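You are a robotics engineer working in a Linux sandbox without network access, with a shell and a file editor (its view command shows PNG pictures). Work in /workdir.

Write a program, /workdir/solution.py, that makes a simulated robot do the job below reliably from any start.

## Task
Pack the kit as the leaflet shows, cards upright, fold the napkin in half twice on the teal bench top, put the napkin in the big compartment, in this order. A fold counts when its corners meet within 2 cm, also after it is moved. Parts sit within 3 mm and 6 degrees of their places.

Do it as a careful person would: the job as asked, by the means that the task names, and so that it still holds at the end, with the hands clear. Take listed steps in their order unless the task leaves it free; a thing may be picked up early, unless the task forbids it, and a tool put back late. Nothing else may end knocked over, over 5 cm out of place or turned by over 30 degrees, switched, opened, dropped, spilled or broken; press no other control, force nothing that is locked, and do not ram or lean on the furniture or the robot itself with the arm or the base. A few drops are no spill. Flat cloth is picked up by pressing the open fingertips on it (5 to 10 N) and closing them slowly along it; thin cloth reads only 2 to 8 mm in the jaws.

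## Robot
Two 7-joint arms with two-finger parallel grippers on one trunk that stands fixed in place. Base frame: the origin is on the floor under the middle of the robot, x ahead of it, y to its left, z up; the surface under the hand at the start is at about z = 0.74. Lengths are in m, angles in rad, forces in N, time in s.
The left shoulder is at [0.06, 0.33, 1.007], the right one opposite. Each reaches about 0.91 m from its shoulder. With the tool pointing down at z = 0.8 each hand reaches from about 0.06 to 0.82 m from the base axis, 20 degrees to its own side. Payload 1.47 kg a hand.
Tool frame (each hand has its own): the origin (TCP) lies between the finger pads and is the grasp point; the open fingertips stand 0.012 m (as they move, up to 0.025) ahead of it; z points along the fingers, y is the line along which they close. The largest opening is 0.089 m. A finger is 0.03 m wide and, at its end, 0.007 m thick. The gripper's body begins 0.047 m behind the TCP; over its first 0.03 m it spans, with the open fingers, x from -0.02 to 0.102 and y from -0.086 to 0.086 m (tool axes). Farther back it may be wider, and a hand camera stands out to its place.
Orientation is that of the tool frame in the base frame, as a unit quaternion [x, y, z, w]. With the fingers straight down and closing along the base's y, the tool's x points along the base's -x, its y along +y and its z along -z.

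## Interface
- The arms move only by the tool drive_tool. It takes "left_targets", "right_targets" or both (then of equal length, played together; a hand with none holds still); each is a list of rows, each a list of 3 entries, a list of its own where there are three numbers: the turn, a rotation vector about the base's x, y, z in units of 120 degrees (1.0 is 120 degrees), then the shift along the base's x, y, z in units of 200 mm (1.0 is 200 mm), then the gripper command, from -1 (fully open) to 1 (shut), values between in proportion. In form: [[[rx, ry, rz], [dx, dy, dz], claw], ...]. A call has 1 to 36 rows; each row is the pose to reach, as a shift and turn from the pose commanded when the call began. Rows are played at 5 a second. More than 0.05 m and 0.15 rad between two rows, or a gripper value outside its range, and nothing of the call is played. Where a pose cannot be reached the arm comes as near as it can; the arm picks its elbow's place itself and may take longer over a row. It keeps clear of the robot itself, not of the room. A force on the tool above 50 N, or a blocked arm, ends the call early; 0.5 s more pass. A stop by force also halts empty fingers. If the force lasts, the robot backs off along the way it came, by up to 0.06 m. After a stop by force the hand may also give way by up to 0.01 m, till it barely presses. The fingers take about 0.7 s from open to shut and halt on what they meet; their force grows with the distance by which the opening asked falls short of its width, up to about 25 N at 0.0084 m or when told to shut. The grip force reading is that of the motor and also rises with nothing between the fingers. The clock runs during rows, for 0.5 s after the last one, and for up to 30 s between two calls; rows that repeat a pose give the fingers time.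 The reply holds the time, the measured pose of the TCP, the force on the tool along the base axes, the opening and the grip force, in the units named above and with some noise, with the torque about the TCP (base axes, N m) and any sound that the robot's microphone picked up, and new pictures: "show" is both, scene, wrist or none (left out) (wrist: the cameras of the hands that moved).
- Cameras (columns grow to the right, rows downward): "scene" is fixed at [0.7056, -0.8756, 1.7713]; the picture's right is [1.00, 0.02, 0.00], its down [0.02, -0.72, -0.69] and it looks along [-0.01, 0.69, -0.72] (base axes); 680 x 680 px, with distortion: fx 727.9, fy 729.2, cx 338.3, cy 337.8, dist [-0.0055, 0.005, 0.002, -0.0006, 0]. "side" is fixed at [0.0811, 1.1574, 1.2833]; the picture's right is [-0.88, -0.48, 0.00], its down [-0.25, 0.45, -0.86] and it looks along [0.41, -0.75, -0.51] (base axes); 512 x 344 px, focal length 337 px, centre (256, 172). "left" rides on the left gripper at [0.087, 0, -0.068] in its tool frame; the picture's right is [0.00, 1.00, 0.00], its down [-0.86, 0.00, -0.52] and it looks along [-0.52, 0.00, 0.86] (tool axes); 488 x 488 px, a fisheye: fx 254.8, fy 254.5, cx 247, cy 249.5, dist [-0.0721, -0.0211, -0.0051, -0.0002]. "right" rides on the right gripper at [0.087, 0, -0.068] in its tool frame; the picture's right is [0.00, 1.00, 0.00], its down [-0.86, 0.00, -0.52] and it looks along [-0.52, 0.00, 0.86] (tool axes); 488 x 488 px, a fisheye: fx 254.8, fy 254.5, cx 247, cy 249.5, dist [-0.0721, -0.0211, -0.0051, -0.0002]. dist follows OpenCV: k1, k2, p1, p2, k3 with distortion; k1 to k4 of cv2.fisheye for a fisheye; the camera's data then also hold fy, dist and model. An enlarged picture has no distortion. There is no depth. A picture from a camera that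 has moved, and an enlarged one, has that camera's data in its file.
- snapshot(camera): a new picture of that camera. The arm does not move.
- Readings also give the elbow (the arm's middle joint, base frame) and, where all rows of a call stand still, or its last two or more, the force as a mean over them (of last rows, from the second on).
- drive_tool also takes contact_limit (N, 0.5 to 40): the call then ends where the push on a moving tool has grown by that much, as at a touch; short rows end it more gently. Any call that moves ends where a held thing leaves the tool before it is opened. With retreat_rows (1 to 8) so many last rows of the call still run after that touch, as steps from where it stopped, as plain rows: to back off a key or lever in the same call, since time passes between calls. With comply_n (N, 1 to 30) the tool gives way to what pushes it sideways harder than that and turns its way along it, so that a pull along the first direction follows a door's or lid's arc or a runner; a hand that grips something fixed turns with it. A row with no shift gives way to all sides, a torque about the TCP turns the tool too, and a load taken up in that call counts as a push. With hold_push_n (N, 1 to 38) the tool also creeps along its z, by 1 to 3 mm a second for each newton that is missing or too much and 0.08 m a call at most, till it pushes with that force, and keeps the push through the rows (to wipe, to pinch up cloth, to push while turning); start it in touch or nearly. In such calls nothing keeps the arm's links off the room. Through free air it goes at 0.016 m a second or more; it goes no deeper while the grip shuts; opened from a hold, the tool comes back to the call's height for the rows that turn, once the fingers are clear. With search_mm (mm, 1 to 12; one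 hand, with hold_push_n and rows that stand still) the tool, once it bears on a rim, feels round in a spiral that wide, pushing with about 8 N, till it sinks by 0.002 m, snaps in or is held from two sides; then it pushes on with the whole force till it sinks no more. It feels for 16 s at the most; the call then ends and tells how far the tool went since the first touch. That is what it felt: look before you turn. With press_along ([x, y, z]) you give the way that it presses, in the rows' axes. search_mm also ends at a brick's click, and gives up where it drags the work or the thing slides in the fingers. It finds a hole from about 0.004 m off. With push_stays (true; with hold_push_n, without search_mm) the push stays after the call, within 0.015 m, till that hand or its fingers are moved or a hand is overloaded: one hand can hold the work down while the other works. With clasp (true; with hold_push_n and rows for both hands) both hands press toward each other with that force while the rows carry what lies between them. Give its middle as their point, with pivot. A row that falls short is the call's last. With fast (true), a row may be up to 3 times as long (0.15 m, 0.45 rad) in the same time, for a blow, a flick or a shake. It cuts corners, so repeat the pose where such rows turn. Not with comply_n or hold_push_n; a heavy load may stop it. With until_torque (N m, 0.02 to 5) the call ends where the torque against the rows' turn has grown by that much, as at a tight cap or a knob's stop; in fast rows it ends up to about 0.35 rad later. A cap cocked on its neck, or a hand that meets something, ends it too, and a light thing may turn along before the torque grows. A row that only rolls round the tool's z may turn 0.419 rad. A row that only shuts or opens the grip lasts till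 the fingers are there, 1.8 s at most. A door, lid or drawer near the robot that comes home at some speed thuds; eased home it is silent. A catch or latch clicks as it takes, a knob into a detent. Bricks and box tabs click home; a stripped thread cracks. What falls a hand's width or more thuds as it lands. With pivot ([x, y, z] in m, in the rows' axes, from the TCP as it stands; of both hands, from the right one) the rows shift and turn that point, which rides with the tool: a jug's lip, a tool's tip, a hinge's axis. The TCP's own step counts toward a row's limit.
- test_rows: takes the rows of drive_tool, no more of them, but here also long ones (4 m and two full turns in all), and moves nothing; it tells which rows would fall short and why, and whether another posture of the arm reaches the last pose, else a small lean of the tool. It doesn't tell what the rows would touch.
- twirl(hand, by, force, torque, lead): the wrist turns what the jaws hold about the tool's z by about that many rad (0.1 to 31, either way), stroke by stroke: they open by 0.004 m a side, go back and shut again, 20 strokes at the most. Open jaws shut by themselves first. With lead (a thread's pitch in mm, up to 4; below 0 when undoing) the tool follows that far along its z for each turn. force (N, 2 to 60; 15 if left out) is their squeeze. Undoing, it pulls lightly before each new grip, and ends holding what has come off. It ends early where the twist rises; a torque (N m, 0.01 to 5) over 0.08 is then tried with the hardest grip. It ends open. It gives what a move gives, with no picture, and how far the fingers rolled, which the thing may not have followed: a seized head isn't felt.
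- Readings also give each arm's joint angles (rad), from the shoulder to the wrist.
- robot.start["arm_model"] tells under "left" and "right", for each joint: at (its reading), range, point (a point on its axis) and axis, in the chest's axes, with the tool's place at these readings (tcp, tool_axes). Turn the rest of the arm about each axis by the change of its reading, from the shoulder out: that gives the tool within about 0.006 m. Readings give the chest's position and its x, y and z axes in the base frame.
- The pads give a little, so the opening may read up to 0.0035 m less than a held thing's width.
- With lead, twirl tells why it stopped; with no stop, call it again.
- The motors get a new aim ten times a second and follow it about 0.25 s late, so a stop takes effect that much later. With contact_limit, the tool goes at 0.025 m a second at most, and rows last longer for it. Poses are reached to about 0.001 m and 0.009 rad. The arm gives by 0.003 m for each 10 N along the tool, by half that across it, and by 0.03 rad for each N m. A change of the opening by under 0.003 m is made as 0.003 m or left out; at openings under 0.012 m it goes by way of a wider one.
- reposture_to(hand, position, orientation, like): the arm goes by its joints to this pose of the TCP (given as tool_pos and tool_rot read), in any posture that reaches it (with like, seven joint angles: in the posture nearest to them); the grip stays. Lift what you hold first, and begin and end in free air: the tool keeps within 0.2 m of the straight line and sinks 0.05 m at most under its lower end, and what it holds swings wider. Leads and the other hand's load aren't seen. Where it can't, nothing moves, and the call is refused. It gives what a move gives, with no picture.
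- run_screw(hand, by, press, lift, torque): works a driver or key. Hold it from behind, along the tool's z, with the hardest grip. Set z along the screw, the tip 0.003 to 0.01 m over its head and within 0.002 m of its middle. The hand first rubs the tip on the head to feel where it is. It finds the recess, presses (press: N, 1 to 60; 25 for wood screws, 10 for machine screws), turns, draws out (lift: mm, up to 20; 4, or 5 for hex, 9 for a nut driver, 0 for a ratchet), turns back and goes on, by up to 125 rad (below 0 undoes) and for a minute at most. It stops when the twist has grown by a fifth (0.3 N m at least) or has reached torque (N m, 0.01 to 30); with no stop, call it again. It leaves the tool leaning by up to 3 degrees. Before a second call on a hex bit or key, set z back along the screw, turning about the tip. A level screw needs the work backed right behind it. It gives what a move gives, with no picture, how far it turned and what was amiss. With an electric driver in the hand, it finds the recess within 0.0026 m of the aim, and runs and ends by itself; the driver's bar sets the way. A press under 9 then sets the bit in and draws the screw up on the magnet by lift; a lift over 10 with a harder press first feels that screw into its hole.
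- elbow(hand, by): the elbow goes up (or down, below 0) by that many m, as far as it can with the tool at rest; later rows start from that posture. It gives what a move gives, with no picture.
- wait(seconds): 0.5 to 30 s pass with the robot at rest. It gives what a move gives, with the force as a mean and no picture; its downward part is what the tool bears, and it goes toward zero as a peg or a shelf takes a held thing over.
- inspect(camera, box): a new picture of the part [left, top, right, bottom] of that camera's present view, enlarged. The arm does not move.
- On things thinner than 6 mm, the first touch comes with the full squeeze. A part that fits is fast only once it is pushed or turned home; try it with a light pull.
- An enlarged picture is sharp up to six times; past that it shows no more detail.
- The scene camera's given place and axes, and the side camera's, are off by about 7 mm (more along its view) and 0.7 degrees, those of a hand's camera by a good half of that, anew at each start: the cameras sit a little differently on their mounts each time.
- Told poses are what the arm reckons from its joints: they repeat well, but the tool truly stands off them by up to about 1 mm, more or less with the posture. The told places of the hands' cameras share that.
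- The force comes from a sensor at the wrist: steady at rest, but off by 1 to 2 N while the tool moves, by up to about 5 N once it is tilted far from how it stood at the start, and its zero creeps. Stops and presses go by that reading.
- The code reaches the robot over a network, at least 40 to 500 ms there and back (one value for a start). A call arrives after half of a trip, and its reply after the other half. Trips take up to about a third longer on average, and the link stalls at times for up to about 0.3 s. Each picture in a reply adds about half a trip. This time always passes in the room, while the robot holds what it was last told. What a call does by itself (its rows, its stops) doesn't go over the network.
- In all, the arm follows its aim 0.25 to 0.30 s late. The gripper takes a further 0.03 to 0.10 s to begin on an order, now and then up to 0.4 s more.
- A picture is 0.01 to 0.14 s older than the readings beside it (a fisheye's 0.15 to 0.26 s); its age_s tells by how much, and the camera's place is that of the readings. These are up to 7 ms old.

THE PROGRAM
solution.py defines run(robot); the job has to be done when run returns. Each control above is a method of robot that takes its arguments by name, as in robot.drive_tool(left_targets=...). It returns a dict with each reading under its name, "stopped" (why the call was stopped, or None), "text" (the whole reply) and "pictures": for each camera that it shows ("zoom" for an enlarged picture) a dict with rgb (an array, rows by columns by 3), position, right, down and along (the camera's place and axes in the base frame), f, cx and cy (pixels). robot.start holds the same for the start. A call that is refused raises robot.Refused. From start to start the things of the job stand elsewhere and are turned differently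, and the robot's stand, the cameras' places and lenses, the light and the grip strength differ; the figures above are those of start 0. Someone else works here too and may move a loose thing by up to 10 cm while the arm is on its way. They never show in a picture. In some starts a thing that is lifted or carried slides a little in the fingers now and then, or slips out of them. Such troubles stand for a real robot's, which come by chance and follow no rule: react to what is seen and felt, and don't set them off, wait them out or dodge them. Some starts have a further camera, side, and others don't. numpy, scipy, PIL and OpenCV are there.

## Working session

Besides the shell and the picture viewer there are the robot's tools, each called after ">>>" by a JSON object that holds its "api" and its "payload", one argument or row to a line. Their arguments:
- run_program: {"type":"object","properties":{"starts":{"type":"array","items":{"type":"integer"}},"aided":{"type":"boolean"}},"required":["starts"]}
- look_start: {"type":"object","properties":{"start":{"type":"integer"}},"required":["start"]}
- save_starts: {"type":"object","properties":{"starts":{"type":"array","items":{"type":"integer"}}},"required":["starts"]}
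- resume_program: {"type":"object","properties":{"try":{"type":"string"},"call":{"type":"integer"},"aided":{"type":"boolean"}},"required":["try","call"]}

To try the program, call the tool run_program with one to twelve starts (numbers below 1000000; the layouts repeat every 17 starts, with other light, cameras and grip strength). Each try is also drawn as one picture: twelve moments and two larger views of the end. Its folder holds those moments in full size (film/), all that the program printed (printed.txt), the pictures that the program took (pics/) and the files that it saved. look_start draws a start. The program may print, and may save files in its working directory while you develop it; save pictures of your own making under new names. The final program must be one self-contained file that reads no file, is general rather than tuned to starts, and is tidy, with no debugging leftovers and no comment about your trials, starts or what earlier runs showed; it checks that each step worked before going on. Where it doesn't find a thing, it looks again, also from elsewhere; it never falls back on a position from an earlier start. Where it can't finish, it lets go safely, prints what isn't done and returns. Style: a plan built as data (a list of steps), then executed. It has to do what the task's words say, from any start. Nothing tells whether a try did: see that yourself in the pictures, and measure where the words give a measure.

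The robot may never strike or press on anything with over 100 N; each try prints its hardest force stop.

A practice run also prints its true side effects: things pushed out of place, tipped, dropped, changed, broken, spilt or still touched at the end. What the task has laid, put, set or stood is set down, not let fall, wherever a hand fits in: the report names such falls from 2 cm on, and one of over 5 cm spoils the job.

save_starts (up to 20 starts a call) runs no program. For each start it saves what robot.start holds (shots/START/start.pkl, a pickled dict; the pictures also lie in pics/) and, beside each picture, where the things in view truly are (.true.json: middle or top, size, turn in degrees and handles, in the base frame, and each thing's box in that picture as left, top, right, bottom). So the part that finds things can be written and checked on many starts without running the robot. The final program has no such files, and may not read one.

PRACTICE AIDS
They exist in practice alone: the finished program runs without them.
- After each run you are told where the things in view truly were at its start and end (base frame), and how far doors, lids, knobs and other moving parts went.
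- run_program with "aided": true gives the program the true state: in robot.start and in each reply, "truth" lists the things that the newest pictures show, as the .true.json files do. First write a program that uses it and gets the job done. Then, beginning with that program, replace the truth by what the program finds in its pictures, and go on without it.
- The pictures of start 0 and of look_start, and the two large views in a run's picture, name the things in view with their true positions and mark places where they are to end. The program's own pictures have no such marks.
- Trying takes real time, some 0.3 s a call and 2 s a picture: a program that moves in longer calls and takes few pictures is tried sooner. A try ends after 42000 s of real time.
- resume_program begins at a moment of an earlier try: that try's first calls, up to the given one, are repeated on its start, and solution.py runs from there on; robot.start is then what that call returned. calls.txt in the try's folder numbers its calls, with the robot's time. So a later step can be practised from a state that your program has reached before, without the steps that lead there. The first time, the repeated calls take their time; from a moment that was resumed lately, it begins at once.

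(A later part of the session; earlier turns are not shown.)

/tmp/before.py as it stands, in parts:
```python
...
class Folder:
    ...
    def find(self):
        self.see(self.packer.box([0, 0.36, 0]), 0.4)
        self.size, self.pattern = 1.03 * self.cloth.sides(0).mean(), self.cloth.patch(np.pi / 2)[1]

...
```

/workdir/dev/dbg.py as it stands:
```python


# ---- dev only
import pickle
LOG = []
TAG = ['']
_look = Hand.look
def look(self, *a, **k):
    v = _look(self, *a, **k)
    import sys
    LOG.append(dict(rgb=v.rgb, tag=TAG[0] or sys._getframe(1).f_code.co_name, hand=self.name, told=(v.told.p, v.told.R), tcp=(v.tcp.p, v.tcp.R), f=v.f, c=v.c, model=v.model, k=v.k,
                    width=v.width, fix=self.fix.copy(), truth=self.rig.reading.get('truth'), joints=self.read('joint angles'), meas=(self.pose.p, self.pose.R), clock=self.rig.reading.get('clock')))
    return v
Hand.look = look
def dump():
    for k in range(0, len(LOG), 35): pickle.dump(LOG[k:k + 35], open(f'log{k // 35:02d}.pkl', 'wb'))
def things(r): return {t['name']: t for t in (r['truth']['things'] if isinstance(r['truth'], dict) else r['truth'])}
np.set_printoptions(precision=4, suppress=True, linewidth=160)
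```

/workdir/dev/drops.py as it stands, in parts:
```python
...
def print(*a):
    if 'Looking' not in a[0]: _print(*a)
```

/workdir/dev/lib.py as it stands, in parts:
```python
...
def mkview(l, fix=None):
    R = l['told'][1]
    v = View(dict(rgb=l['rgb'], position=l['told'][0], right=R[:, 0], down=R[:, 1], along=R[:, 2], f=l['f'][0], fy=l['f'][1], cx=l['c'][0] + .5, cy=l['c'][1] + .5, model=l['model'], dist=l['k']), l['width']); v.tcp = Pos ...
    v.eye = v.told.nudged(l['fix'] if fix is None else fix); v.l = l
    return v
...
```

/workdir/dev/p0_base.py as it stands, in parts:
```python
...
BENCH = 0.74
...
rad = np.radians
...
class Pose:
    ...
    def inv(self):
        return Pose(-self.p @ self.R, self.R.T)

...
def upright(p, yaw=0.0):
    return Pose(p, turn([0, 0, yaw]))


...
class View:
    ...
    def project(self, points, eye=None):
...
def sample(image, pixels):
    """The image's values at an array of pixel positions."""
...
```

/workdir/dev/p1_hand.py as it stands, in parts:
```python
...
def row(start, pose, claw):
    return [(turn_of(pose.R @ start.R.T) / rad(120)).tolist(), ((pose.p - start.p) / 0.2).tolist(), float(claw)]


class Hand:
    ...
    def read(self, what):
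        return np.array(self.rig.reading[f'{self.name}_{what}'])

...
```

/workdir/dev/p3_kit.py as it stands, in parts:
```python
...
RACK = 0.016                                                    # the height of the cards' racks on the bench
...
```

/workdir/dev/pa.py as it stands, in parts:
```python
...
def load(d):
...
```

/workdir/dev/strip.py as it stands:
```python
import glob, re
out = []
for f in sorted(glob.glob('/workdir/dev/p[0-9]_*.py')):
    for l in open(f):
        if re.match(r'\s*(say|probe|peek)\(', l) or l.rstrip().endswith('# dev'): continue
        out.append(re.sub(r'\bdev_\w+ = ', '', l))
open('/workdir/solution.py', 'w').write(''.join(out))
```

>>> {"api": "run_program", "payload": {
  "starts": [0,4,5,7,8,9,12,16],
  "aided": true
}}

```text
start 0: the program ran to its end; ended at 1635 s after 1020 calls; force stops 0; side effects: none; picture: runs/103_start0/film.png
truly, at the start (base frame, m): gift box middle [0.646, 0.064, 0.758], turned -89.0 degrees; dill seed jar middle [0.852, -0.324, 0.773], turned 113.0 degrees; mustard seed jar middle [0.646, -0.213, 0.773], turned -30.0 degrees; chilli flake jar middle [0.744, -0.319, 0.773], turned -59.0 degrees; peppercorn jar middle [0.513, -0.295, 0.773], turned 111.0 degrees; garlic bulb middle [0.748, -0.182, 0.766], turned 120.0 degrees; salt pot middle [0.579, -0.267, 0.769], turned -10.0 degrees; vinegar bottle middle [0.74, -0.253, 0.793], turned 151.0 degrees; wooden tamper middle [0.379, -0.115, 0.785], turned -33.0 degrees; box divider middle [0.63, -0.123, 0.767], turned 0.0 degrees; gift card middle [0.8, -0.122, 0.773], turned 0.0 degrees; kit price ticket middle [0.899, -0.119, 0.769], turned -76.0 degrees; napkin middle [0.617, 0.405, 0.742], its own corners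 [[0.417, 0.49, 0.741], [0.532, 0.207, 0.741], [0.819, 0.317, 0.741], [0.699, 0.609, 0.741]], 93% lying open; teal bench top top [0.663, 0.19, 0.74], turned -90.0 degrees; big compartment top [0.59, 0.063, 0.746], turned -89.0 degrees; cup tread middle [0.538, -0.71, 0.746], turned -90.0 degrees
truly, at the end (base frame, m): gift box middle [0.647, 0.062, 0.758], turned -89.0 degrees; dill seed jar middle [0.733, 0.143, 0.779], turned 125.0 degrees; mustard seed jar middle [0.734, 0.091, 0.779], turned -49.0 degrees; chilli flake jar middle [0.735, 0.038, 0.779], turned -61.0 degrees; peppercorn jar middle [0.736, -0.016, 0.779], turned 113.0 degrees; garlic bulb middle [0.788, 0.145, 0.772], turned 148.0 degrees; salt pot middle [0.789, 0.092, 0.775], turned -8.0 degrees; vinegar bottle middle [0.791, 0.04, 0.799], turned 152.0 degrees; wooden tamper middle [0.793, -0.014, 0.791], turned -61.0 degrees; box divider middle [0.702, 0.064, 0.769], turned 91.0 degrees; gift card middle [0.473, 0.095, 0.773], turned -89.0 degrees; kit price ticket middle [0.445, 0.001, 0.75], turned -178.0 degrees; napkin middle [0.617, 0.405, 0.742], its own corners [[0.417, 0.49, 0.741], [0.532, 0.207, 0.741], [0.819, 0.317, 0.741], [0.699, 0.609, 0.741]], 93% lying open; teal bench top top [0.663, 0.19, 0.74], turned -90.0 degrees; big compartment top [0.591, 0.061, 0.746], turned -89.0 degrees; cup tread middle [0.538, -0.71, 0.746], turned -90.0 degrees
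TROUBLE price ticket the price ticket does not go into its seat

start 4: the program ran to its end; ended at 2477 s after 1335 calls; force stops 0; side effects: none; picture: runs/103_start4/film.png
truly, at the start (base frame, m): gift box middle [0.631, -0.161, 0.758], turned -90.0 degrees; dill seed jar middle [0.597, -0.43, 0.773], turned 55.0 degrees; mustard seed jar middle [0.303, -0.295, 0.773], turned -2.0 degrees; chilli flake jar middle [0.916, -0.206, 0.773], turned -141.0 degrees; peppercorn jar middle [0.402, -0.322, 0.773], turned 72.0 degrees; garlic bulb middle [0.419, -0.427, 0.766], turned -168.0 degrees; salt pot middle [0.703, -0.442, 0.769], turned 52.0 degrees; vinegar bottle middle [0.656, -0.549, 0.793], turned -92.0 degrees; wooden tamper middle [0.495, -0.56, 0.785], turned 176.0 degrees; box divider middle [0.576, -0.321, 0.767], turned 1.0 degrees; gift card middle [0.746, -0.319, 0.773], turned 1.0 degrees; kit price ticket middle [0.822, -0.39, 0.769], turned -72.0 degrees; napkin middle [0.563, 0.199, 0.742], its own corners [[0.405, 0.349, 0.741], [0.414, 0.043, 0.741], [0.721, 0.045, 0.741], [0.712, 0.36, 0.741]], 92% lying open; teal bench top top [0.613, -0.01, 0.74], turned -90.0 degrees; big compartment top [0.575, -0.161, 0.746], turned -90.0 degrees; divider rack middle [0.631, -0.321, 0.748], turned 1.0 degrees
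truly, at the end (base frame, m): gift box middle [0.633, -0.163, 0.758], turned -89.0 degrees; dill seed jar middle [0.721, -0.082, 0.779], turned 93.0 degrees; mustard seed jar middle [0.721, -0.136, 0.779], turned 39.0 degrees; chilli flake jar middle [0.722, -0.188, 0.779], turned -91.0 degrees; peppercorn jar middle [0.723, -0.242, 0.779], turned 82.0 degrees; garlic bulb middle [0.777, -0.083, 0.772], turned -128.0 degrees; salt pot middle [0.778, -0.135, 0.775], turned 82.0 degrees; vinegar bottle middle [0.778, -0.188, 0.799], turned -62.0 degrees; wooden tamper middle [0.778, -0.241, 0.791], turned -114.0 degrees; box divider middle [0.646, -0.457, 0.743], turned -117.0 degrees; gift card middle [0.459, -0.129, 0.773], turned 91.0 degrees; kit price ticket middle [0.582, -0.316, 0.768], turned -90.0 degrees; napkin middle [0.563, 0.199, 0.742], its own corners [[0.405, 0.349, 0.741], [0.414, 0.043, 0.741], [0.721, 0.045, 0.741], [0.712, 0.36, 0.741]], 92% lying open; teal bench top top [0.613, -0.01, 0.74], turned -90.0 degrees; big compartment top [0.577, -0.163, 0.746], turned -89.0 degrees; cup tread middle [0.488, -0.91, 0.746], turned -90.0 degrees
TROUBLE divider the divider does not go into the rack
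TROUBLE price ticket the price ticket cannot be packed

start 5: the program ran to its end; ended at 2190 s after 1342 calls; force stops 1, the hardest at 63 N; side effects: none; picture: runs/103_start5/film.png
truly, at the start (base frame, m): gift box middle [0.574, -0.039, 0.758], turned -84.0 degrees; dill seed jar middle [0.405, -0.261, 0.773], turned 38.0 degrees; mustard seed jar middle [0.468, -0.295, 0.773], turned 16.0 degrees; chilli flake jar middle [0.883, -0.318, 0.773], turned -31.0 degrees; peppercorn jar middle [0.678, -0.428, 0.773], turned 133.0 degrees; garlic bulb middle [0.609, -0.289, 0.766], turned -140.0 degrees; salt pot middle [0.714, -0.364, 0.769], turned -67.0 degrees; vinegar bottle middle [0.514, -0.371, 0.793], turned 132.0 degrees; wooden tamper middle [0.534, -0.297, 0.785], turned -97.0 degrees; box divider middle [0.569, -0.213, 0.767], turned 2.0 degrees; gift card middle [0.739, -0.208, 0.773], turned 2.0 degrees; kit price ticket middle [0.818, -0.291, 0.769], turned -69.0 degrees; napkin middle [0.607, 0.343, 0.742], its own corners [[0.428, 0.467, 0.741], [0.483, 0.167, 0.741], [0.787, 0.216, 0.741], [0.729, 0.525, 0.741]], 92% lying open; teal bench top top [0.613, 0.09, 0.74], turned -90.0 degrees; big compartment top [0.518, -0.044, 0.746], turned -84.0 degrees; divider rack middle [0.624, -0.212, 0.748], turned 2.0 degrees
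truly, at the end (base frame, m): gift box middle [0.573, -0.038, 0.758], turned -85.0 degrees; dill seed jar middle [0.654, 0.049, 0.779], turned 74.0 degrees; mustard seed jar middle [0.659, -0.004, 0.779], turned 32.0 degrees; chilli flake jar middle [0.663, -0.056, 0.779], turned 34.0 degrees; peppercorn jar middle [0.668, -0.108, 0.779], turned 158.0 degrees; garlic bulb middle [0.709, 0.055, 0.772], turned -154.0 degrees; salt pot middle [0.713, 0.002, 0.775], turned -41.0 degrees; vinegar bottle middle [0.719, -0.052, 0.799], turned 167.0 degrees; wooden tamper middle [0.724, -0.104, 0.791], turned -52.0 degrees; box divider middle [0.628, -0.034, 0.769], turned 95.0 degrees; gift card middle [0.399, -0.019, 0.773], turned 95.0 degrees; kit price ticket middle [0.406, -0.109, 0.773], turned -85.0 degrees; napkin middle [0.607, 0.343, 0.742], its own corners [[0.428, 0.467, 0.741], [0.483, 0.167, 0.741], [0.787, 0.216, 0.741], [0.729, 0.525, 0.741]], 92% lying open; teal bench top top [0.613, 0.09, 0.74], turned -90.0 degrees; big compartment top [0.518, -0.044, 0.746], turned -85.0 degrees; cup tread middle [0.488, -0.81, 0.746], turned -90.0 degrees
TROUBLE price ticket the price ticket does not go into its seat

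start 7: the program ran to its end; ended at 1592 s after 951 calls; force stops 0; side effects: none; picture: runs/103_start7/film.png
truly, at the start (base frame, m): gift box middle [0.615, -0.036, 0.758], turned -93.0 degrees; dill seed jar middle [0.425, -0.27, 0.773], turned 75.0 degrees; mustard seed jar middle [0.622, -0.28, 0.773], turned -47.0 degrees; chilli flake jar middle [0.569, -0.386, 0.773], turned -154.0 degrees; peppercorn jar middle [0.343, -0.272, 0.773], turned -38.0 degrees; garlic bulb middle [0.344, -0.366, 0.766], turned 99.0 degrees; salt pot middle [0.73, -0.449, 0.769], turned -83.0 degrees; vinegar bottle middle [0.682, -0.278, 0.793], turned -2.0 degrees; wooden tamper middle [0.843, -0.338, 0.785], turned 63.0 degrees; box divider middle [0.632, -0.208, 0.767], turned -4.0 degrees; gift card middle [0.802, -0.219, 0.773], turned -4.0 degrees; kit price ticket middle [0.739, -0.362, 0.769], turned -92.0 degrees; napkin middle [0.626, 0.312, 0.742], its own corners [[0.454, 0.445, 0.741], [0.493, 0.142, 0.741], [0.799, 0.175, 0.741], [0.758, 0.488, 0.741]], 93% lying open; teal bench top top [0.613, 0.09, 0.74], turned -90.0 degrees; big compartment top [0.559, -0.033, 0.746], turned -93.0 degrees; cup tread middle [0.488, -0.81, 0.746], turned -90.0 degrees
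truly, at the end (base frame, m): gift box middle [0.616, -0.036, 0.758], turned -93.0 degrees; dill seed jar middle [0.709, 0.039, 0.779], turned 112.0 degrees; mustard seed jar middle [0.706, -0.014, 0.779], turned -30.0 degrees; chilli flake jar middle [0.703, -0.066, 0.779], turned -114.0 degrees; peppercorn jar middle [0.701, -0.12, 0.779], turned -51.0 degrees; garlic bulb middle [0.764, 0.037, 0.772], turned 169.0 degrees; salt pot middle [0.761, -0.017, 0.775], turned -46.0 degrees; vinegar bottle middle [0.758, -0.071, 0.799], turned 14.0 degrees; wooden tamper middle [0.755, -0.122, 0.791], turned 90.0 degrees; box divider middle [0.671, -0.038, 0.769], turned 87.0 degrees; gift card middle [0.702, -0.215, 0.789], turned 86.0 degrees; kit price ticket middle [0.441, -0.085, 0.769], turned -93.0 degrees; napkin middle [0.626, 0.312, 0.742], its own corners [[0.454, 0.445, 0.741], [0.493, 0.142, 0.741], [0.799, 0.175, 0.741], [0.758, 0.488, 0.741]], 93% lying open; teal bench top top [0.613, 0.09, 0.74], turned -90.0 degrees; big compartment top [0.56, -0.033, 0.746], turned -93.0 degrees; divider rack middle [0.687, -0.212, 0.748], turned -4.0 degrees
TROUBLE gift card the gift card cannot be packed

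start 8: the program ran to its end; ended at 2041 s after 1193 calls; force stops 0; side effects: none; picture: runs/103_start8/film.png
truly, at the start (base frame, m): gift box middle [0.64, -0.07, 0.758], turned -89.0 degrees; dill seed jar middle [0.586, -0.343, 0.773], turned -137.0 degrees; mustard seed jar middle [0.695, -0.336, 0.773], turned -77.0 degrees; chilli flake jar middle [0.517, -0.428, 0.773], turned 149.0 degrees; peppercorn jar middle [0.58, -0.509, 0.773], turned 19.0 degrees; garlic bulb middle [0.849, -0.426, 0.766], turned -35.0 degrees; salt pot middle [0.871, -0.324, 0.769], turned -84.0 degrees; vinegar bottle middle [0.4, -0.348, 0.793], turned -82.0 degrees; wooden tamper middle [0.448, -0.475, 0.785], turned 58.0 degrees; box divider middle [0.522, -0.263, 0.767], turned -5.0 degrees; gift card middle [0.691, -0.277, 0.773], turned -5.0 degrees; kit price ticket middle [0.741, -0.407, 0.769], turned -68.0 degrees; napkin middle [0.591, 0.266, 0.742], its own corners [[0.431, 0.414, 0.741], [0.444, 0.108, 0.741], [0.751, 0.115, 0.741], [0.738, 0.429, 0.741]], 93% lying open; teal bench top top [0.613, 0.04, 0.74], turned -90.0 degrees; big compartment top [0.584, -0.071, 0.746], turned -89.0 degrees; divider rack middle [0.577, -0.268, 0.748], turned -5.0 degrees
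truly, at the end (base frame, m): gift box middle [0.64, -0.069, 0.758], turned -89.0 degrees; dill seed jar middle [0.727, 0.013, 0.779], turned 19.0 degrees; mustard seed jar middle [0.728, -0.04, 0.779], turned -77.0 degrees; chilli flake jar middle [0.729, -0.093, 0.779], turned 179.0 degrees; peppercorn jar middle [0.73, -0.146, 0.779], turned 49.0 degrees; garlic bulb middle [0.781, 0.013, 0.772], turned -25.0 degrees; salt pot middle [0.783, -0.039, 0.775], turned -63.0 degrees; vinegar bottle middle [0.785, -0.092, 0.799], turned -10.0 degrees; wooden tamper middle [0.785, -0.146, 0.791], turned 90.0 degrees; box divider middle [0.695, -0.068, 0.769], turned 91.0 degrees; gift card middle [0.468, -0.035, 0.773], turned 91.0 degrees; kit price ticket middle [0.592, -0.268, 0.768], turned 85.0 degrees; napkin middle [0.591, 0.266, 0.742], its own corners [[0.431, 0.414, 0.741], [0.444, 0.108, 0.741], [0.751, 0.115, 0.741], [0.738, 0.429, 0.741]], 93% lying open; teal bench top top [0.613, 0.04, 0.74], turned -90.0 degrees; big compartment top [0.584, -0.07, 0.746], turned -89.0 degrees; cup tread middle [0.488, -0.86, 0.746], turned -90.0 degrees
TROUBLE price ticket the price ticket cannot be packed

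start 9: the program ran to its end; ended at 1309 s after 802 calls; force stops 0; side effects: none; picture: runs/103_start9/film.png
truly, at the start (base frame, m): gift box middle [0.628, -0.052, 0.758], turned -91.0 degrees; dill seed jar middle [0.62, -0.397, 0.773], turned 153.0 degrees; mustard seed jar middle [0.483, -0.329, 0.773], turned -65.0 degrees; chilli flake jar middle [0.695, -0.274, 0.773], turned 47.0 degrees; peppercorn jar middle [0.513, -0.44, 0.773], turned -20.0 degrees; garlic bulb middle [0.69, -0.454, 0.766], turned 136.0 degrees; salt pot middle [0.575, -0.311, 0.769], turned 104.0 degrees; vinegar bottle middle [0.815, -0.398, 0.793], turned 61.0 degrees; wooden tamper middle [0.672, -0.348, 0.785], turned 90.0 degrees; box divider middle [0.573, -0.215, 0.767], turned 0.0 degrees; gift card middle [0.743, -0.214, 0.773], turned 0.0 degrees; kit price ticket middle [0.861, -0.306, 0.769], turned -97.0 degrees; napkin middle [0.583, 0.301, 0.742], its own corners [[0.415, 0.439, 0.741], [0.446, 0.134, 0.741], [0.752, 0.159, 0.741], [0.72, 0.473, 0.741]], 92% lying open; teal bench top top [0.613, 0.09, 0.74], turned -90.0 degrees; big compartment top [0.572, -0.052, 0.746], turned -91.0 degrees; cup tread middle [0.488, -0.81, 0.746], turned -90.0 degrees
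truly, at the end (base frame, m): gift box middle [0.629, -0.052, 0.758], turned -91.0 degrees; dill seed jar middle [0.719, 0.027, 0.779], turned -167.0 degrees; mustard seed jar middle [0.719, -0.026, 0.779], turned -55.0 degrees; chilli flake jar middle [0.718, -0.078, 0.779], turned 56.0 degrees; peppercorn jar middle [0.718, -0.131, 0.779], turned 9.0 degrees; garlic bulb middle [0.775, 0.027, 0.772], turned -164.0 degrees; salt pot middle [0.774, -0.026, 0.775], turned 83.0 degrees; vinegar bottle middle [0.773, -0.079, 0.799], turned -117.0 degrees; wooden tamper middle [0.773, -0.132, 0.791], turned 120.0 degrees; box divider middle [0.685, -0.053, 0.769], turned 89.0 degrees; gift card middle [0.458, -0.014, 0.773], turned 89.0 degrees; kit price ticket middle [0.457, -0.107, 0.769], turned 90.0 degrees; napkin middle [0.583, 0.301, 0.742], its own corners [[0.415, 0.439, 0.741], [0.446, 0.134, 0.741], [0.752, 0.159, 0.741], [0.72, 0.473, 0.741]], 92% lying open; teal bench top top [0.613, 0.09, 0.74], turned -90.0 degrees; big compartment top [0.573, -0.051, 0.746], turned -91.0 degrees; divider rack middle [0.626, -0.216, 0.748], turned 0.0 degrees

start 12: the program ran to its end; ended at 1355 s after 853 calls; force stops 0; side effects: none; picture: runs/103_start12/film.png
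truly, at the start (base frame, m): gift box middle [0.631, -0.054, 0.758], turned -89.0 degrees; dill seed jar middle [0.807, -0.435, 0.773], turned -137.0 degrees; mustard seed jar middle [0.908, -0.223, 0.773], turned 74.0 degrees; chilli flake jar middle [0.334, -0.267, 0.773], turned 25.0 degrees; peppercorn jar middle [0.466, -0.315, 0.773], turned -101.0 degrees; garlic bulb middle [0.705, -0.31, 0.766], turned 104.0 degrees; salt pot middle [0.536, -0.286, 0.769], turned 152.0 degrees; vinegar bottle middle [0.376, -0.092, 0.793], turned -84.0 degrees; wooden tamper middle [0.669, -0.374, 0.785], turned 114.0 degrees; box divider middle [0.573, -0.215, 0.767], turned 0.0 degrees; gift card middle [0.743, -0.214, 0.773], turned 0.0 degrees; kit price ticket middle [0.845, -0.301, 0.769], turned -64.0 degrees; napkin middle [0.639, 0.336, 0.742], its own corners [[0.456, 0.455, 0.741], [0.521, 0.155, 0.741], [0.823, 0.214, 0.741], [0.756, 0.522, 0.741]], 92% lying open; teal bench top top [0.613, 0.09, 0.74], turned -90.0 degrees; big compartment top [0.575, -0.054, 0.746], turned -89.0 degrees; divider rack middle [0.628, -0.215, 0.748], turned 0.0 degrees
truly, at the end (base frame, m): gift box middle [0.63, -0.054, 0.758], turned -89.0 degrees; dill seed jar middle [0.717, 0.028, 0.779], turned -96.0 degrees; mustard seed jar middle [0.718, -0.027, 0.779], turned 35.0 degrees; chilli flake jar middle [0.719, -0.079, 0.779], turned 46.0 degrees; peppercorn jar middle [0.719, -0.133, 0.779], turned -91.0 degrees; garlic bulb middle [0.772, 0.028, 0.772], turned 152.0 degrees; salt pot middle [0.773, -0.025, 0.775], turned 143.0 degrees; vinegar bottle middle [0.775, -0.078, 0.799], turned -23.0 degrees; wooden tamper middle [0.775, -0.131, 0.791], turned 144.0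 degrees; box divider middle [0.639, -0.099, 0.768], turned 94.0 degrees; gift card middle [0.644, -0.169, 0.785], turned -2.0 degrees; kit price ticket middle [0.458, -0.115, 0.769], turned -89.0 degrees; napkin middle [0.639, 0.336, 0.742], its own corners [[0.456, 0.455, 0.741], [0.521, 0.155, 0.741], [0.823, 0.214, 0.741], [0.756, 0.522, 0.741]], 92% lying open; teal bench top top [0.613, 0.09, 0.74], turned -90.0 degrees; big compartment top [0.574, -0.055, 0.746], turned -89.0 degrees; divider rack middle [0.631, -0.23, 0.748], turned 1.0 degrees
TROUBLE divider the divider does not go into the rack
TROUBLE gift card no hand can take the gift card to its seat

start 16: the program ran to its end; ended at 3642 s after 2066 calls; force stops 0; side effects: none; picture: runs/103_start16/film.png
truly, at the start (base frame, m): gift box middle [0.621, -0.134, 0.758], turned -94.0 degrees; dill seed jar middle [0.443, -0.386, 0.773], turned 58.0 degrees; mustard seed jar middle [0.481, -0.544, 0.773], turned 55.0 degrees; chilli flake jar middle [0.851, -0.415, 0.773], turned 173.0 degrees; peppercorn jar middle [0.49, -0.447, 0.773], turned 52.0 degrees; garlic bulb middle [0.681, -0.391, 0.766], turned 88.0 degrees; salt pot middle [0.313, -0.372, 0.769], turned 44.0 degrees; vinegar bottle middle [0.824, -0.316, 0.793], turned -100.0 degrees; wooden tamper middle [0.642, -0.473, 0.785], turned 61.0 degrees; box divider middle [0.528, -0.31, 0.767], turned 1.0 degrees; gift card middle [0.698, -0.305, 0.773], turned 1.0 degrees; kit price ticket middle [0.743, -0.399, 0.769], turned -82.0 degrees; napkin middle [0.617, 0.219, 0.742], its own corners [[0.451, 0.359, 0.741], [0.478, 0.054, 0.741], [0.784, 0.075, 0.741], [0.756, 0.389, 0.741]], 93% lying open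; teal bench top top [0.613, -0.01, 0.74], turned -90.0 degrees; big compartment top [0.565, -0.13, 0.746], turned -94.0 degrees; cup tread middle [0.488, -0.91, 0.746], turned -90.0 degrees
truly, at the end (base frame, m): gift box middle [0.628, -0.137, 0.758], turned -93.0 degrees; dill seed jar middle [0.721, -0.063, 0.779], turned 167.0 degrees; mustard seed jar middle [0.717, -0.115, 0.779], turned 103.0 degrees; chilli flake jar middle [0.714, -0.168, 0.779], turned -139.0 degrees; peppercorn jar middle [0.711, -0.222, 0.779], turned 79.0 degrees; garlic bulb middle [0.778, -0.065, 0.772], turned 112.0 degrees; salt pot middle [0.774, -0.118, 0.775], turned 111.0 degrees; vinegar bottle middle [0.77, -0.172, 0.799], turned -83.0 degrees; wooden tamper middle [0.768, -0.225, 0.791], turned 95.0 degrees; box divider middle [0.683, -0.14, 0.769], turned 87.0 degrees; gift card middle [0.501, -0.119, 0.747], turned 87.0 degrees; kit price ticket middle [0.599, -0.309, 0.768], turned 0.0 degrees; napkin middle [0.617, 0.219, 0.742], its own corners [[0.451, 0.359, 0.741], [0.477, 0.054, 0.741], [0.784, 0.075, 0.741], [0.756, 0.389, 0.741]], 93% lying open; teal bench top top [0.613, -0.01, 0.74], turned -90.0 degrees; big compartment top [0.572, -0.134, 0.746], turned -93.0 degrees; cup tread middle [0.488, -0.91, 0.746], turned -90.0 degrees
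TROUBLE gift card the gift card cannot be packed
TROUBLE price ticket the price ticket cannot be packed
```

```bash
cd /workdir; cat > dev/seq.py <<'E'
import sys, re
def short(l):
    l = re.sub(r' +', ' ', l.strip()); n, _, l = l.partition(' ')
    if 'STOP' in l and 'changed by' in l or 'UNWIND' in l or l.startswith(('survey', 'held', 'box ', 'DROP')): return None
    if l.startswith('pre'): m = re.search(r'(\[.*\]) (\S+) (\S+)$', l); return f"@{n} pre{'!' if 'None' not in l else ''} {float(m[2]):.0f}d {m[3]}"
    if l.startswith('true-'): m = re.search(r'(\[.*\]) tilt (\d+)', l); return f"e{[round(v) for v in eval(m[1])]}t{m[2]}".replace(' ', '')
    if ' | ' in l: m = re.search(r'(\d+)\.\d+ (\w w\d+)\S+ (sw\S+ t\S+ r\S+).*\| \w \S+ (sw\S+ t\S+).* (\S+)$', l); return f"\n  P{m[1]} {m[2]} {m[3]}>{m[4]} {m[5]}:"
    if l.startswith('grip'): return 'grip ' + ' '.join(l.split()[-2:])
    if l.startswith('TRUE'): m = re.search(r'(\[.*?\]) tilt (\d+) err (\[.*\])', l); return m and sys.argv[2] in l and f"TRUE{[round(v) for v in eval(m[1])]}t{m[2]}e{max(map(abs, eval(m[3]))):.0f}".replace(' ', '')
    if l.startswith('lower'): return 'lower' + str([round(v) for v in eval(l.split()[2])]).replace(' ', '')
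    return re.sub(r'stopped in row.*changed.* (\S+)$', r'touch \1', l).split(' j')[0][:70]
for blk in open(f'/workdir/runs/{sys.argv[1]}/said.txt').read().split('== ')[1:]:
    if sys.argv[2] in blk.split('\n')[0]:
        blk = blk[blk.find('DROP'):] if 'DROP' in blk else blk
        print('##', sys.argv[1], sys.argv[2], '\n'.join(' '.join(filter(None, map(short, blk.split('\n')[1:]))).split('\n')[:int(sys.argv[3]) if len(sys.argv) > 3 else 9]))
E
for a in "0 price" "4 price" "5 price" "8 price" "16 price" "7 gift" "16 gift" "4 divider" "12 divider"; do set -- $a; python3 dev/seq.py 103_start$1 $2 7 | cut -c1-330; done
```

```text
## 103_start0 price TRUE[70,-153,10]t90e2 
  P19 r w48 sw-109 t8 r-8>sw74 t68 0.05: @120 pre 89d 1.44 e[1,2,-2]t90 
  P39 r w50 sw-109 t-5 r-1>sw-114 t60 -0.07: @123 pre 3d 1.58 e[0,1,-1]t90 grip 0.69 -2.67 e[0,0,-1]t90 lower[2,2] 
  P11 l w4 sw45 t35 r-0>sw-50 t-55 -0.17: @128 pre 0d 1.57 e[1,0,0]t90 NO GRIP touch 0.01 TRUE[-91,-187,28]t90e4 
  P115 r w50 sw69 t73 r0>sw74 t68 0.07: @139 pre 90d 1.15 e[1,1,5]t90 
  P3 r w4 sw-22 t15 r-0>sw52 t15 -0.17: @141 pre 1d 1.40 e[1,0,5]t90 grip 1.00 -0.21 e[-1,1,5]t90 lower[6,6] tamp -3.60 e[0,1,1]t90 lower[10,9,9,9,9,9] tamp -2.60 e[0,1,0]t89 lower[11,11,11,11,11] tamp -0.30 e[0,1,-1]t89 lower[12,12,12,12,12] tamp 0.10 e[0,0,-1]t89 lower[12,11,12,11,11] TROUBLE the price ticket does not go into 
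## 103_start4 price TRUE[-84,-208,2]t90e2 
  P119 r w50 sw-90 t-15 r0>sw92 t75 -0.03: @141 pre 0d 1.51 e[-1,0,0]t90 grip 0.70 -0.65 e[1,-1,0]t92 lower[1] 
  P118 r w50 sw92 t75 r-0>sw92 t75 -0.03: @146 pre 90d 1.17 e[0,-1,3]t90 price ticket inf @149 pre 2d 1.28 e[0,-1,0]t90 shove [30.3,-51.8,0.0] r w20+4 sw46 t0 r0 shoved None [30.3,-52.2,19.1] @152 pre 173d 0.74 TRUE[-49,-140,13]t90e13 
  P7 r w48 sw66 t47 r-14>sw-15 t10 -0.17: @163 pre 89d 1.14 e[1,0,3]t90 
  P128 r w50 sw-89 t12 r7>sw-93 t60 -0.03: @166 pre 84d 0.95 e[0,-3,-3]t90 
  P5 r w48 sw91 t47 r1>sw-15 t-10 -0.17: @169 pre 89d 1.26 e[0,0,-5]t90 
  P121 r w50 sw-92 t14 r0>sw-93 t68 -0.03: @172 pre 2d 1.23 e[0,-1,-2]t90 grip 0.91 -3.05 e[0,-2,1]t90 lower[11,11,11,11,11] e[1,-2,1]t90 lower[11,11,11,11,11] e[1,-2,3]t90 lower[9,9,9,9,9,8] e[2,0,17]t90 lower[-4] 
## 103_start5 price e[69,6,-21]t90 tap False -7.12 e[69,6,-21]t90 TRUE[-104,-59,8]t90e0 
  P25 r w50 sw65 t-15 r-0>sw82 t75 0.07: @173 pre 1d 1.74 e[0,0,0]t90 grip 1.00 -0.95 e[0,1,1]t91 lower[-1] 
  P32 r w4 sw-11 t35 r-0>sw-115 t-55 -0.17: @178 pre 1d 1.41 e[1,1,0]t90 NO GRIP touch 0.01 TRUE[48,-176,28]t90e1 
  P115 r w50 sw77 t70 r-2>sw82 t68 0.07: @189 pre 179d 1.12 e[1,-1,-1]t90 
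  P4 l w48 sw-46 t35 r-0>sw58 t35 -0.17: @190 pre 1d 1.64 e[1,0,-1]t90 grip 0.96 0.05 e[-1,0,-1]t90 lower[11,11,11,11,11] e[0,0,2]t90 lower[11,10,10,10,9,9] e[0,0,1]t90 lower[10,9,9,9,9,9] e[1,1,2]t90 lower[8,8,8,8,8,8] e[1,0,2]t90 lower[8,8,8,8,8,8] TROUBLE the price ticket does not go into its seat
## 103_start8 price e[59,-12,-21]t90 tap False -7.68 e[59,-12,-21]t90 TRUE[-114,-71,8]t90e9 
  P15 l w48 sw-69 t-5 r3>sw51 t68 -0.17: @103 pre 170d 1.61 e[-1,-1,0]t90 price ticket inf @106 pre 0d 1.67 e[0,0,0]t90 shove [51.5,30.9,0.0] l w20+4 sw21 t0 r0 shoved None [51.7,29.7,3.1] @109 pre 0d 1.72 e[1,0,0]t90 
  P23 r w50 sw42 t-15 r0>sw81 t75 -0.03: @112 pre 0d 1.62 e[0,0,0]t90 grip 1.00 -1.35 e[0,1,1]t90 lower[11,11,11,11,11] e[0,1,0]t90 lower[11,11,11,11,11] e[1,1,1]t90 lower[0] 
  P113 r w50 sw81 t75 r-0>sw81 t75 -0.03: @119 pre 2d 1.22 e[1,1,1]t90 grip 0.43 -3.60 e[0,1,1]t92 lower[11,12,11,11,11] e[-1,1,1]t91 lower[12,11,11,11,11] e[-1,1,1]t91 lower[-1] 
  P113 r w50 sw81 t75 r-0>sw81 t75 -0.03: @126 pre 178d 1.25 e[0,0,1]t90 
  P113 r w50 sw82 t73 r1>sw81 t75 -0.03: @129 pre 2d 1.37 e[0,0,1]t90 grip 0.52 -2.97 e[0,1,1]t90 lower[11,11,11,11,11] e[0,1,8]t91 lower[5,5] e[0,2,8]t91 lower[-3] 
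  P113 r w50 sw81 t75 r-0>sw81 t75 -0.03: @136 pre 4d 1.34 e[1,0,3]t90 
## 103_start16 price e[87,4,-21]t90 tap False -6.73 e[87,4,-21]t90 TRUE[-86,-48,8]t90e1 
  P20 r w48 sw42 t-15 r0>sw92 t75 -0.01: @195 pre 0d 1.81 e[0,0,0]t90 grip 1.00 -0.91 e[-1,2,-1]t4 lower[13,13,13,13,8,1] 
  P5 r w4 sw-1 t5 r0>sw65 t5 -0.17: @200 pre 9d 0.00 TRUE[-12,-179,28]t20e290 
  P4 r w4 sw-23 t47 r0>sw65 t-15 -0.17: @211 pre 90d 0.47 TRUE[-12,-179,28]t20e411 price ticket inf @222 pre! 161d 0.91 e[-392,-291,9]t20 price ticket inf @225 pre! 63d 0.00 TRUE[-12,-179,28]t20e425 price ticket inf @236 pre! 117d 0.20 TRUE[-12,-179,28]t20e308 price ticket inf STOP 1 stopped in row 8 (right hand): the arm was bl
  P114 l w50 sw-36 t51 r3>sw-40 t75 0.01: @264 pre 85d 1.30 e[-1,1,3]t20 
  P3 r w4 sw12 t-25 r-20>sw65 t-30 -0.17: @267 pre 3d 1.47 e[0,0,0]t20 grip 1.00 -0.87 e[0,-1,0]t0 lower[10,-4] e[-25,1,-27]t90 tap False -6.97 e[-25,1,-27]t90 TRUE[-198,-58,2]t90e5 price ticket inf @279 pre 10d 1.61 e[-1,0,0]t90 price ticket inf @282 pre 0d 1.68 e[-1,0,0]t90 shove [14.8,239.5,0.0] l w20+4 sw51 t0 r0 shoved None
  P24 r w50 sw40 t-15 r0>sw91 t75 0.01: @288 pre 0d 1.68 e[0,0,0]t90 grip 1.00 -0.75 e[0,0,1]t90 lower[12,11,11,11,9,-1] 
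## 103_start7 gift TRUE[-48,-50,7]t90e1 
  P25 r w58 sw79 t-15 r0>sw77 t75 0.12: @86 pre 0d 1.68 e[0,0,0]t90 grip 1.00 -1.19 e[0,0,1]t89 lower[0] 
  P3 l w3 sw37 t55 r-0>sw-53 t-35 -0.17: @91 pre 179d 1.30 e[0,-2,-1]t90 
  P119 r w58 sw76 t55 r1>sw-110 t75 -0.02: @94 pre 179d 1.63 e[1,0,0]t90 
  P113 r w58 sw75 t53 r-0>sw77 t75 0.12: @97 pre 0d 1.57 e[1,-1,0]t90 grip 1.00 -3.28 e[0,0,0]t90 lower[0] 
  P3 l w3 sw37 t55 r-0>sw-53 t-35 -0.17: @102 pre 180d 1.46 e[0,0,-2]t90 
  P121 r w58 sw77 t75 r-0>sw-110 t75 -0.02: @105 pre 180d 1.30 e[0,0,0]t90 
## 103_start16 gift e[34,-30,-10]t55 tap False -7.48 e[34,-30,-10]t55 TRUE[-137,8,23]t55e2 gift card inf @94 pre 1d 1.73 e[1,0,-1]t55 shove [39.9,-2.6,0.0] r w23+4 sw-30 t0 r0 shoved None [40.2,-2.8,-0.7] @97 pre 180d 1.70 e[1,0,-2]t55 gift card inf @100 pre 2d 1.75 e[1,0,-1]t55 shove [39.9,-2.6,0.0] r w23+4 sw-30 t0 r0 shoved N
## 103_start4 divider e[-13,-68,9]t70 tap False -6.93 e[-13,-68,9]t70 TRUE[42,-67,38]t70e42 
  P68 r w46 sw-68 t7 r-61>sw92 t68 0.04: @31 pre 115d 0.55 TRUE[42,-67,38]t70e18 divider inf @42 pre 52d 1.42 e[-1,-1,-1]t70 
  P23 r w46 sw76 t-26 r22>sw-92 t75 0.04: @45 pre 0d 1.75 e[-1,-1,-1]t70 grip 0.88 -2.32 e[-1,-3,2]t90 lower[11,11,11,11,11] e[-1,-4,2]t90 lower[11,11,11,11,11] e[0,-4,2]t90 lower[11,11,11,11,11] e[-1,-4,-8]t90 lower[20,20,20,20,20] e[-1,-3,-8]t90 lower[20,20,20,20,20] TROUBLE the divider does not go into the rack
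## 103_start12 divider e[-60,-37,3]t93 tap False -8.13 e[-60,-37,3]t93 TRUE[-5,-36,32]t93e0 
  P21 l w46 sw87 t-20 r6>sw-48 t75 0.03: @31 pre 180d 1.74 e[2,0,0]t93 
  P19 r w46 sw27 t-19 r6>sw81 t75 0.03: @34 pre 1d 1.66 e[1,0,-1]t93 grip 0.89 -3.34 e[0,0,1]t90 lower[12,12,12,12,12] e[0,1,0]t90 lower[12,12,12,12,12] e[-1,2,1]t90 lower[11,12,12,12,12] e[-1,1,0]t90 lower[12,12,12,12,12] e[-1,0,0]t90 lower[12,12,12,12,12] TROUBLE the divider does not go into the rack
```

```bash
cd /workdir/dev && cat > t1.py <<'E'
from lib import *
import re
ims = []
for run in ('102_start6', '103_start8', '103_start12', '103_start4', '103_start7', '103_start0'):
    L = load(run); ks = [int(l.split()[0]) - 1 for l in open(f'../runs/{run}/said.txt') if 'true-believed' in l and re.search(r'tilt (8|9)\d', l)]
    l = L[ks[0]]; T = {}
    for m in L[:ks[0] + 1]: T.update({t['name']: t for t in (m['truth']['things'] if isinstance(m['truth'], dict) else m['truth'])} if m.get('truth') else {})
    t = T['divider rack']; rack = upright([*t['centre'][:2], BENCH + RACK], rad(t['yaw'])); v = mkview(l); x0 = rack.inv()(v.tcp.p)[0]
    g = np.stack([*np.meshgrid(x0 + np.arange(-0.04, 0.04, 0.00025), np.arange(0.03, -0.03, -0.00025)), np.zeros((240, 320))], -1)
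    im = sample(v.rgb, v.project(rack(g))); im = np.clip(im * 1.8, 0, 255).astype(np.uint8)
    for y in (-16, -4, 4, 16): im[120 - 4 * y, :30] = (255, 0, 255)
    ims.append(im)
print(t)
cv2.imwrite('/tmp/m1.png', np.vstack([np.hstack(ims[:3]), np.hstack(ims[3:])])[..., ::-1])
E
python3 t1.py
```

```text
{'name': 'divider rack', 'centre': [0.685, -0.124, 0.748], 'size': [0.344, 0.032, 0.016], 'yaw': 0.0, 'tilt': 0, 'foot_top_z': [0.74, 0.756]}
```

View /tmp/m1.png

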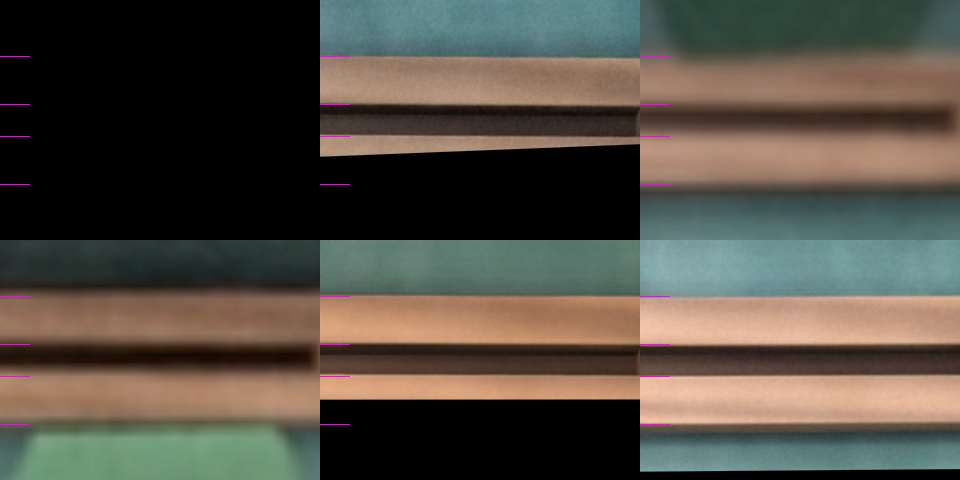

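```bash
cd /workdir && ls && ls dev bak && wc -l dev/p[0-9]_*.py && cat b.sh f.sh
```

```text
__pycache__
b.sh
bak
dev
f.sh
pics
r.sh
runs
shots
solution.py
start0
tools_montage.py
bak:
d103
final_099.py
p0_base.py
p1_hand.py
p2_edges.py
p3_kit.py
p4_parts.py
p5_plan.py
p6_pack.py
p7_096.py
p7_napkin.py
p8_096.py
p8_fold.py
p9_job.py
pre_seek
pre_wrap

dev:
a85.py
a88.py
base.py
blk.py
cal.py
core.py
dbg.py
drop.py
drops.py
dsum.py
e1.py
e10.py
e2.py
e3.py
e4.py
e5.py
e6.py
e7.py
e8.py
e9.py
e_calib.py
ed.py
ex1.py
fast.py
fitgeo.py
fix006.pkl
found101.pkl
full.py
k1.py
k2.py
k3.py
leaf.py
lib.py
lint.py
mc_fall.py
mc_flat.py
mc_move.py
mc_shove.py
mkresume.py
mkset.py
nap.py
nap_only.py
nx.py
old_ex1.py
old_ex2.py
old_fold.py
old_fold2.py
old_fold3.py
old_fold4.py
old_fold5.py
old_fold6.py
old_fold7.py
old_fold8.py
old_fold9.py
old_stripe.py
p0_base.py
p1_hand.py
p2_edges.py
p3_kit.py
p4_parts.py
p5_plan.py
p6_pack.py
p7_napkin.py
p8_fold.py
p9_job.py
pa.py
pack_only.py
pb.py
pc.py
pd.py
pe.py
pf.py
pg.py
ph.py
pi.py
pj.py
pk.py
pk2.py
plan_t.py
rc.py
rc2.py
rc3.py
rc4.py
rect.py
rect101.py
reg.py
res.py
seek.py
seq.py
set101.pkl
show.py
showset.py
sits.pkl
sq.py
strip.py
t1.py
t123.py
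t127.py
tfirst.py
tlost.py
tone101.py
tplan.py
tpre.py
tseek.py
tsits.py
tsits2.py
x.py
   232 dev/p0_base.py
   211 dev/p1_hand.py
   196 dev/p2_edges.py
   119 dev/p3_kit.py
   311 dev/p4_parts.py
   133 dev/p5_plan.py
   473 dev/p6_pack.py
   121 dev/p7_napkin.py
   331 dev/p8_fold.py
    46 dev/p9_job.py
  2173 total
#!/bin/bash
# dev build: parts + debug hooks + experiment files
cd /workdir; cat dev/p[0-9]_*.py dev/dbg.py "$@" > solution.py; python3 -m py_compile solution.py
python3 dev/lint.py solution.py
#!/bin/bash
# final build
cd /workdir; python3 dev/strip.py; python3 -m py_compile solution.py; python3 dev/lint.py solution.py all
```

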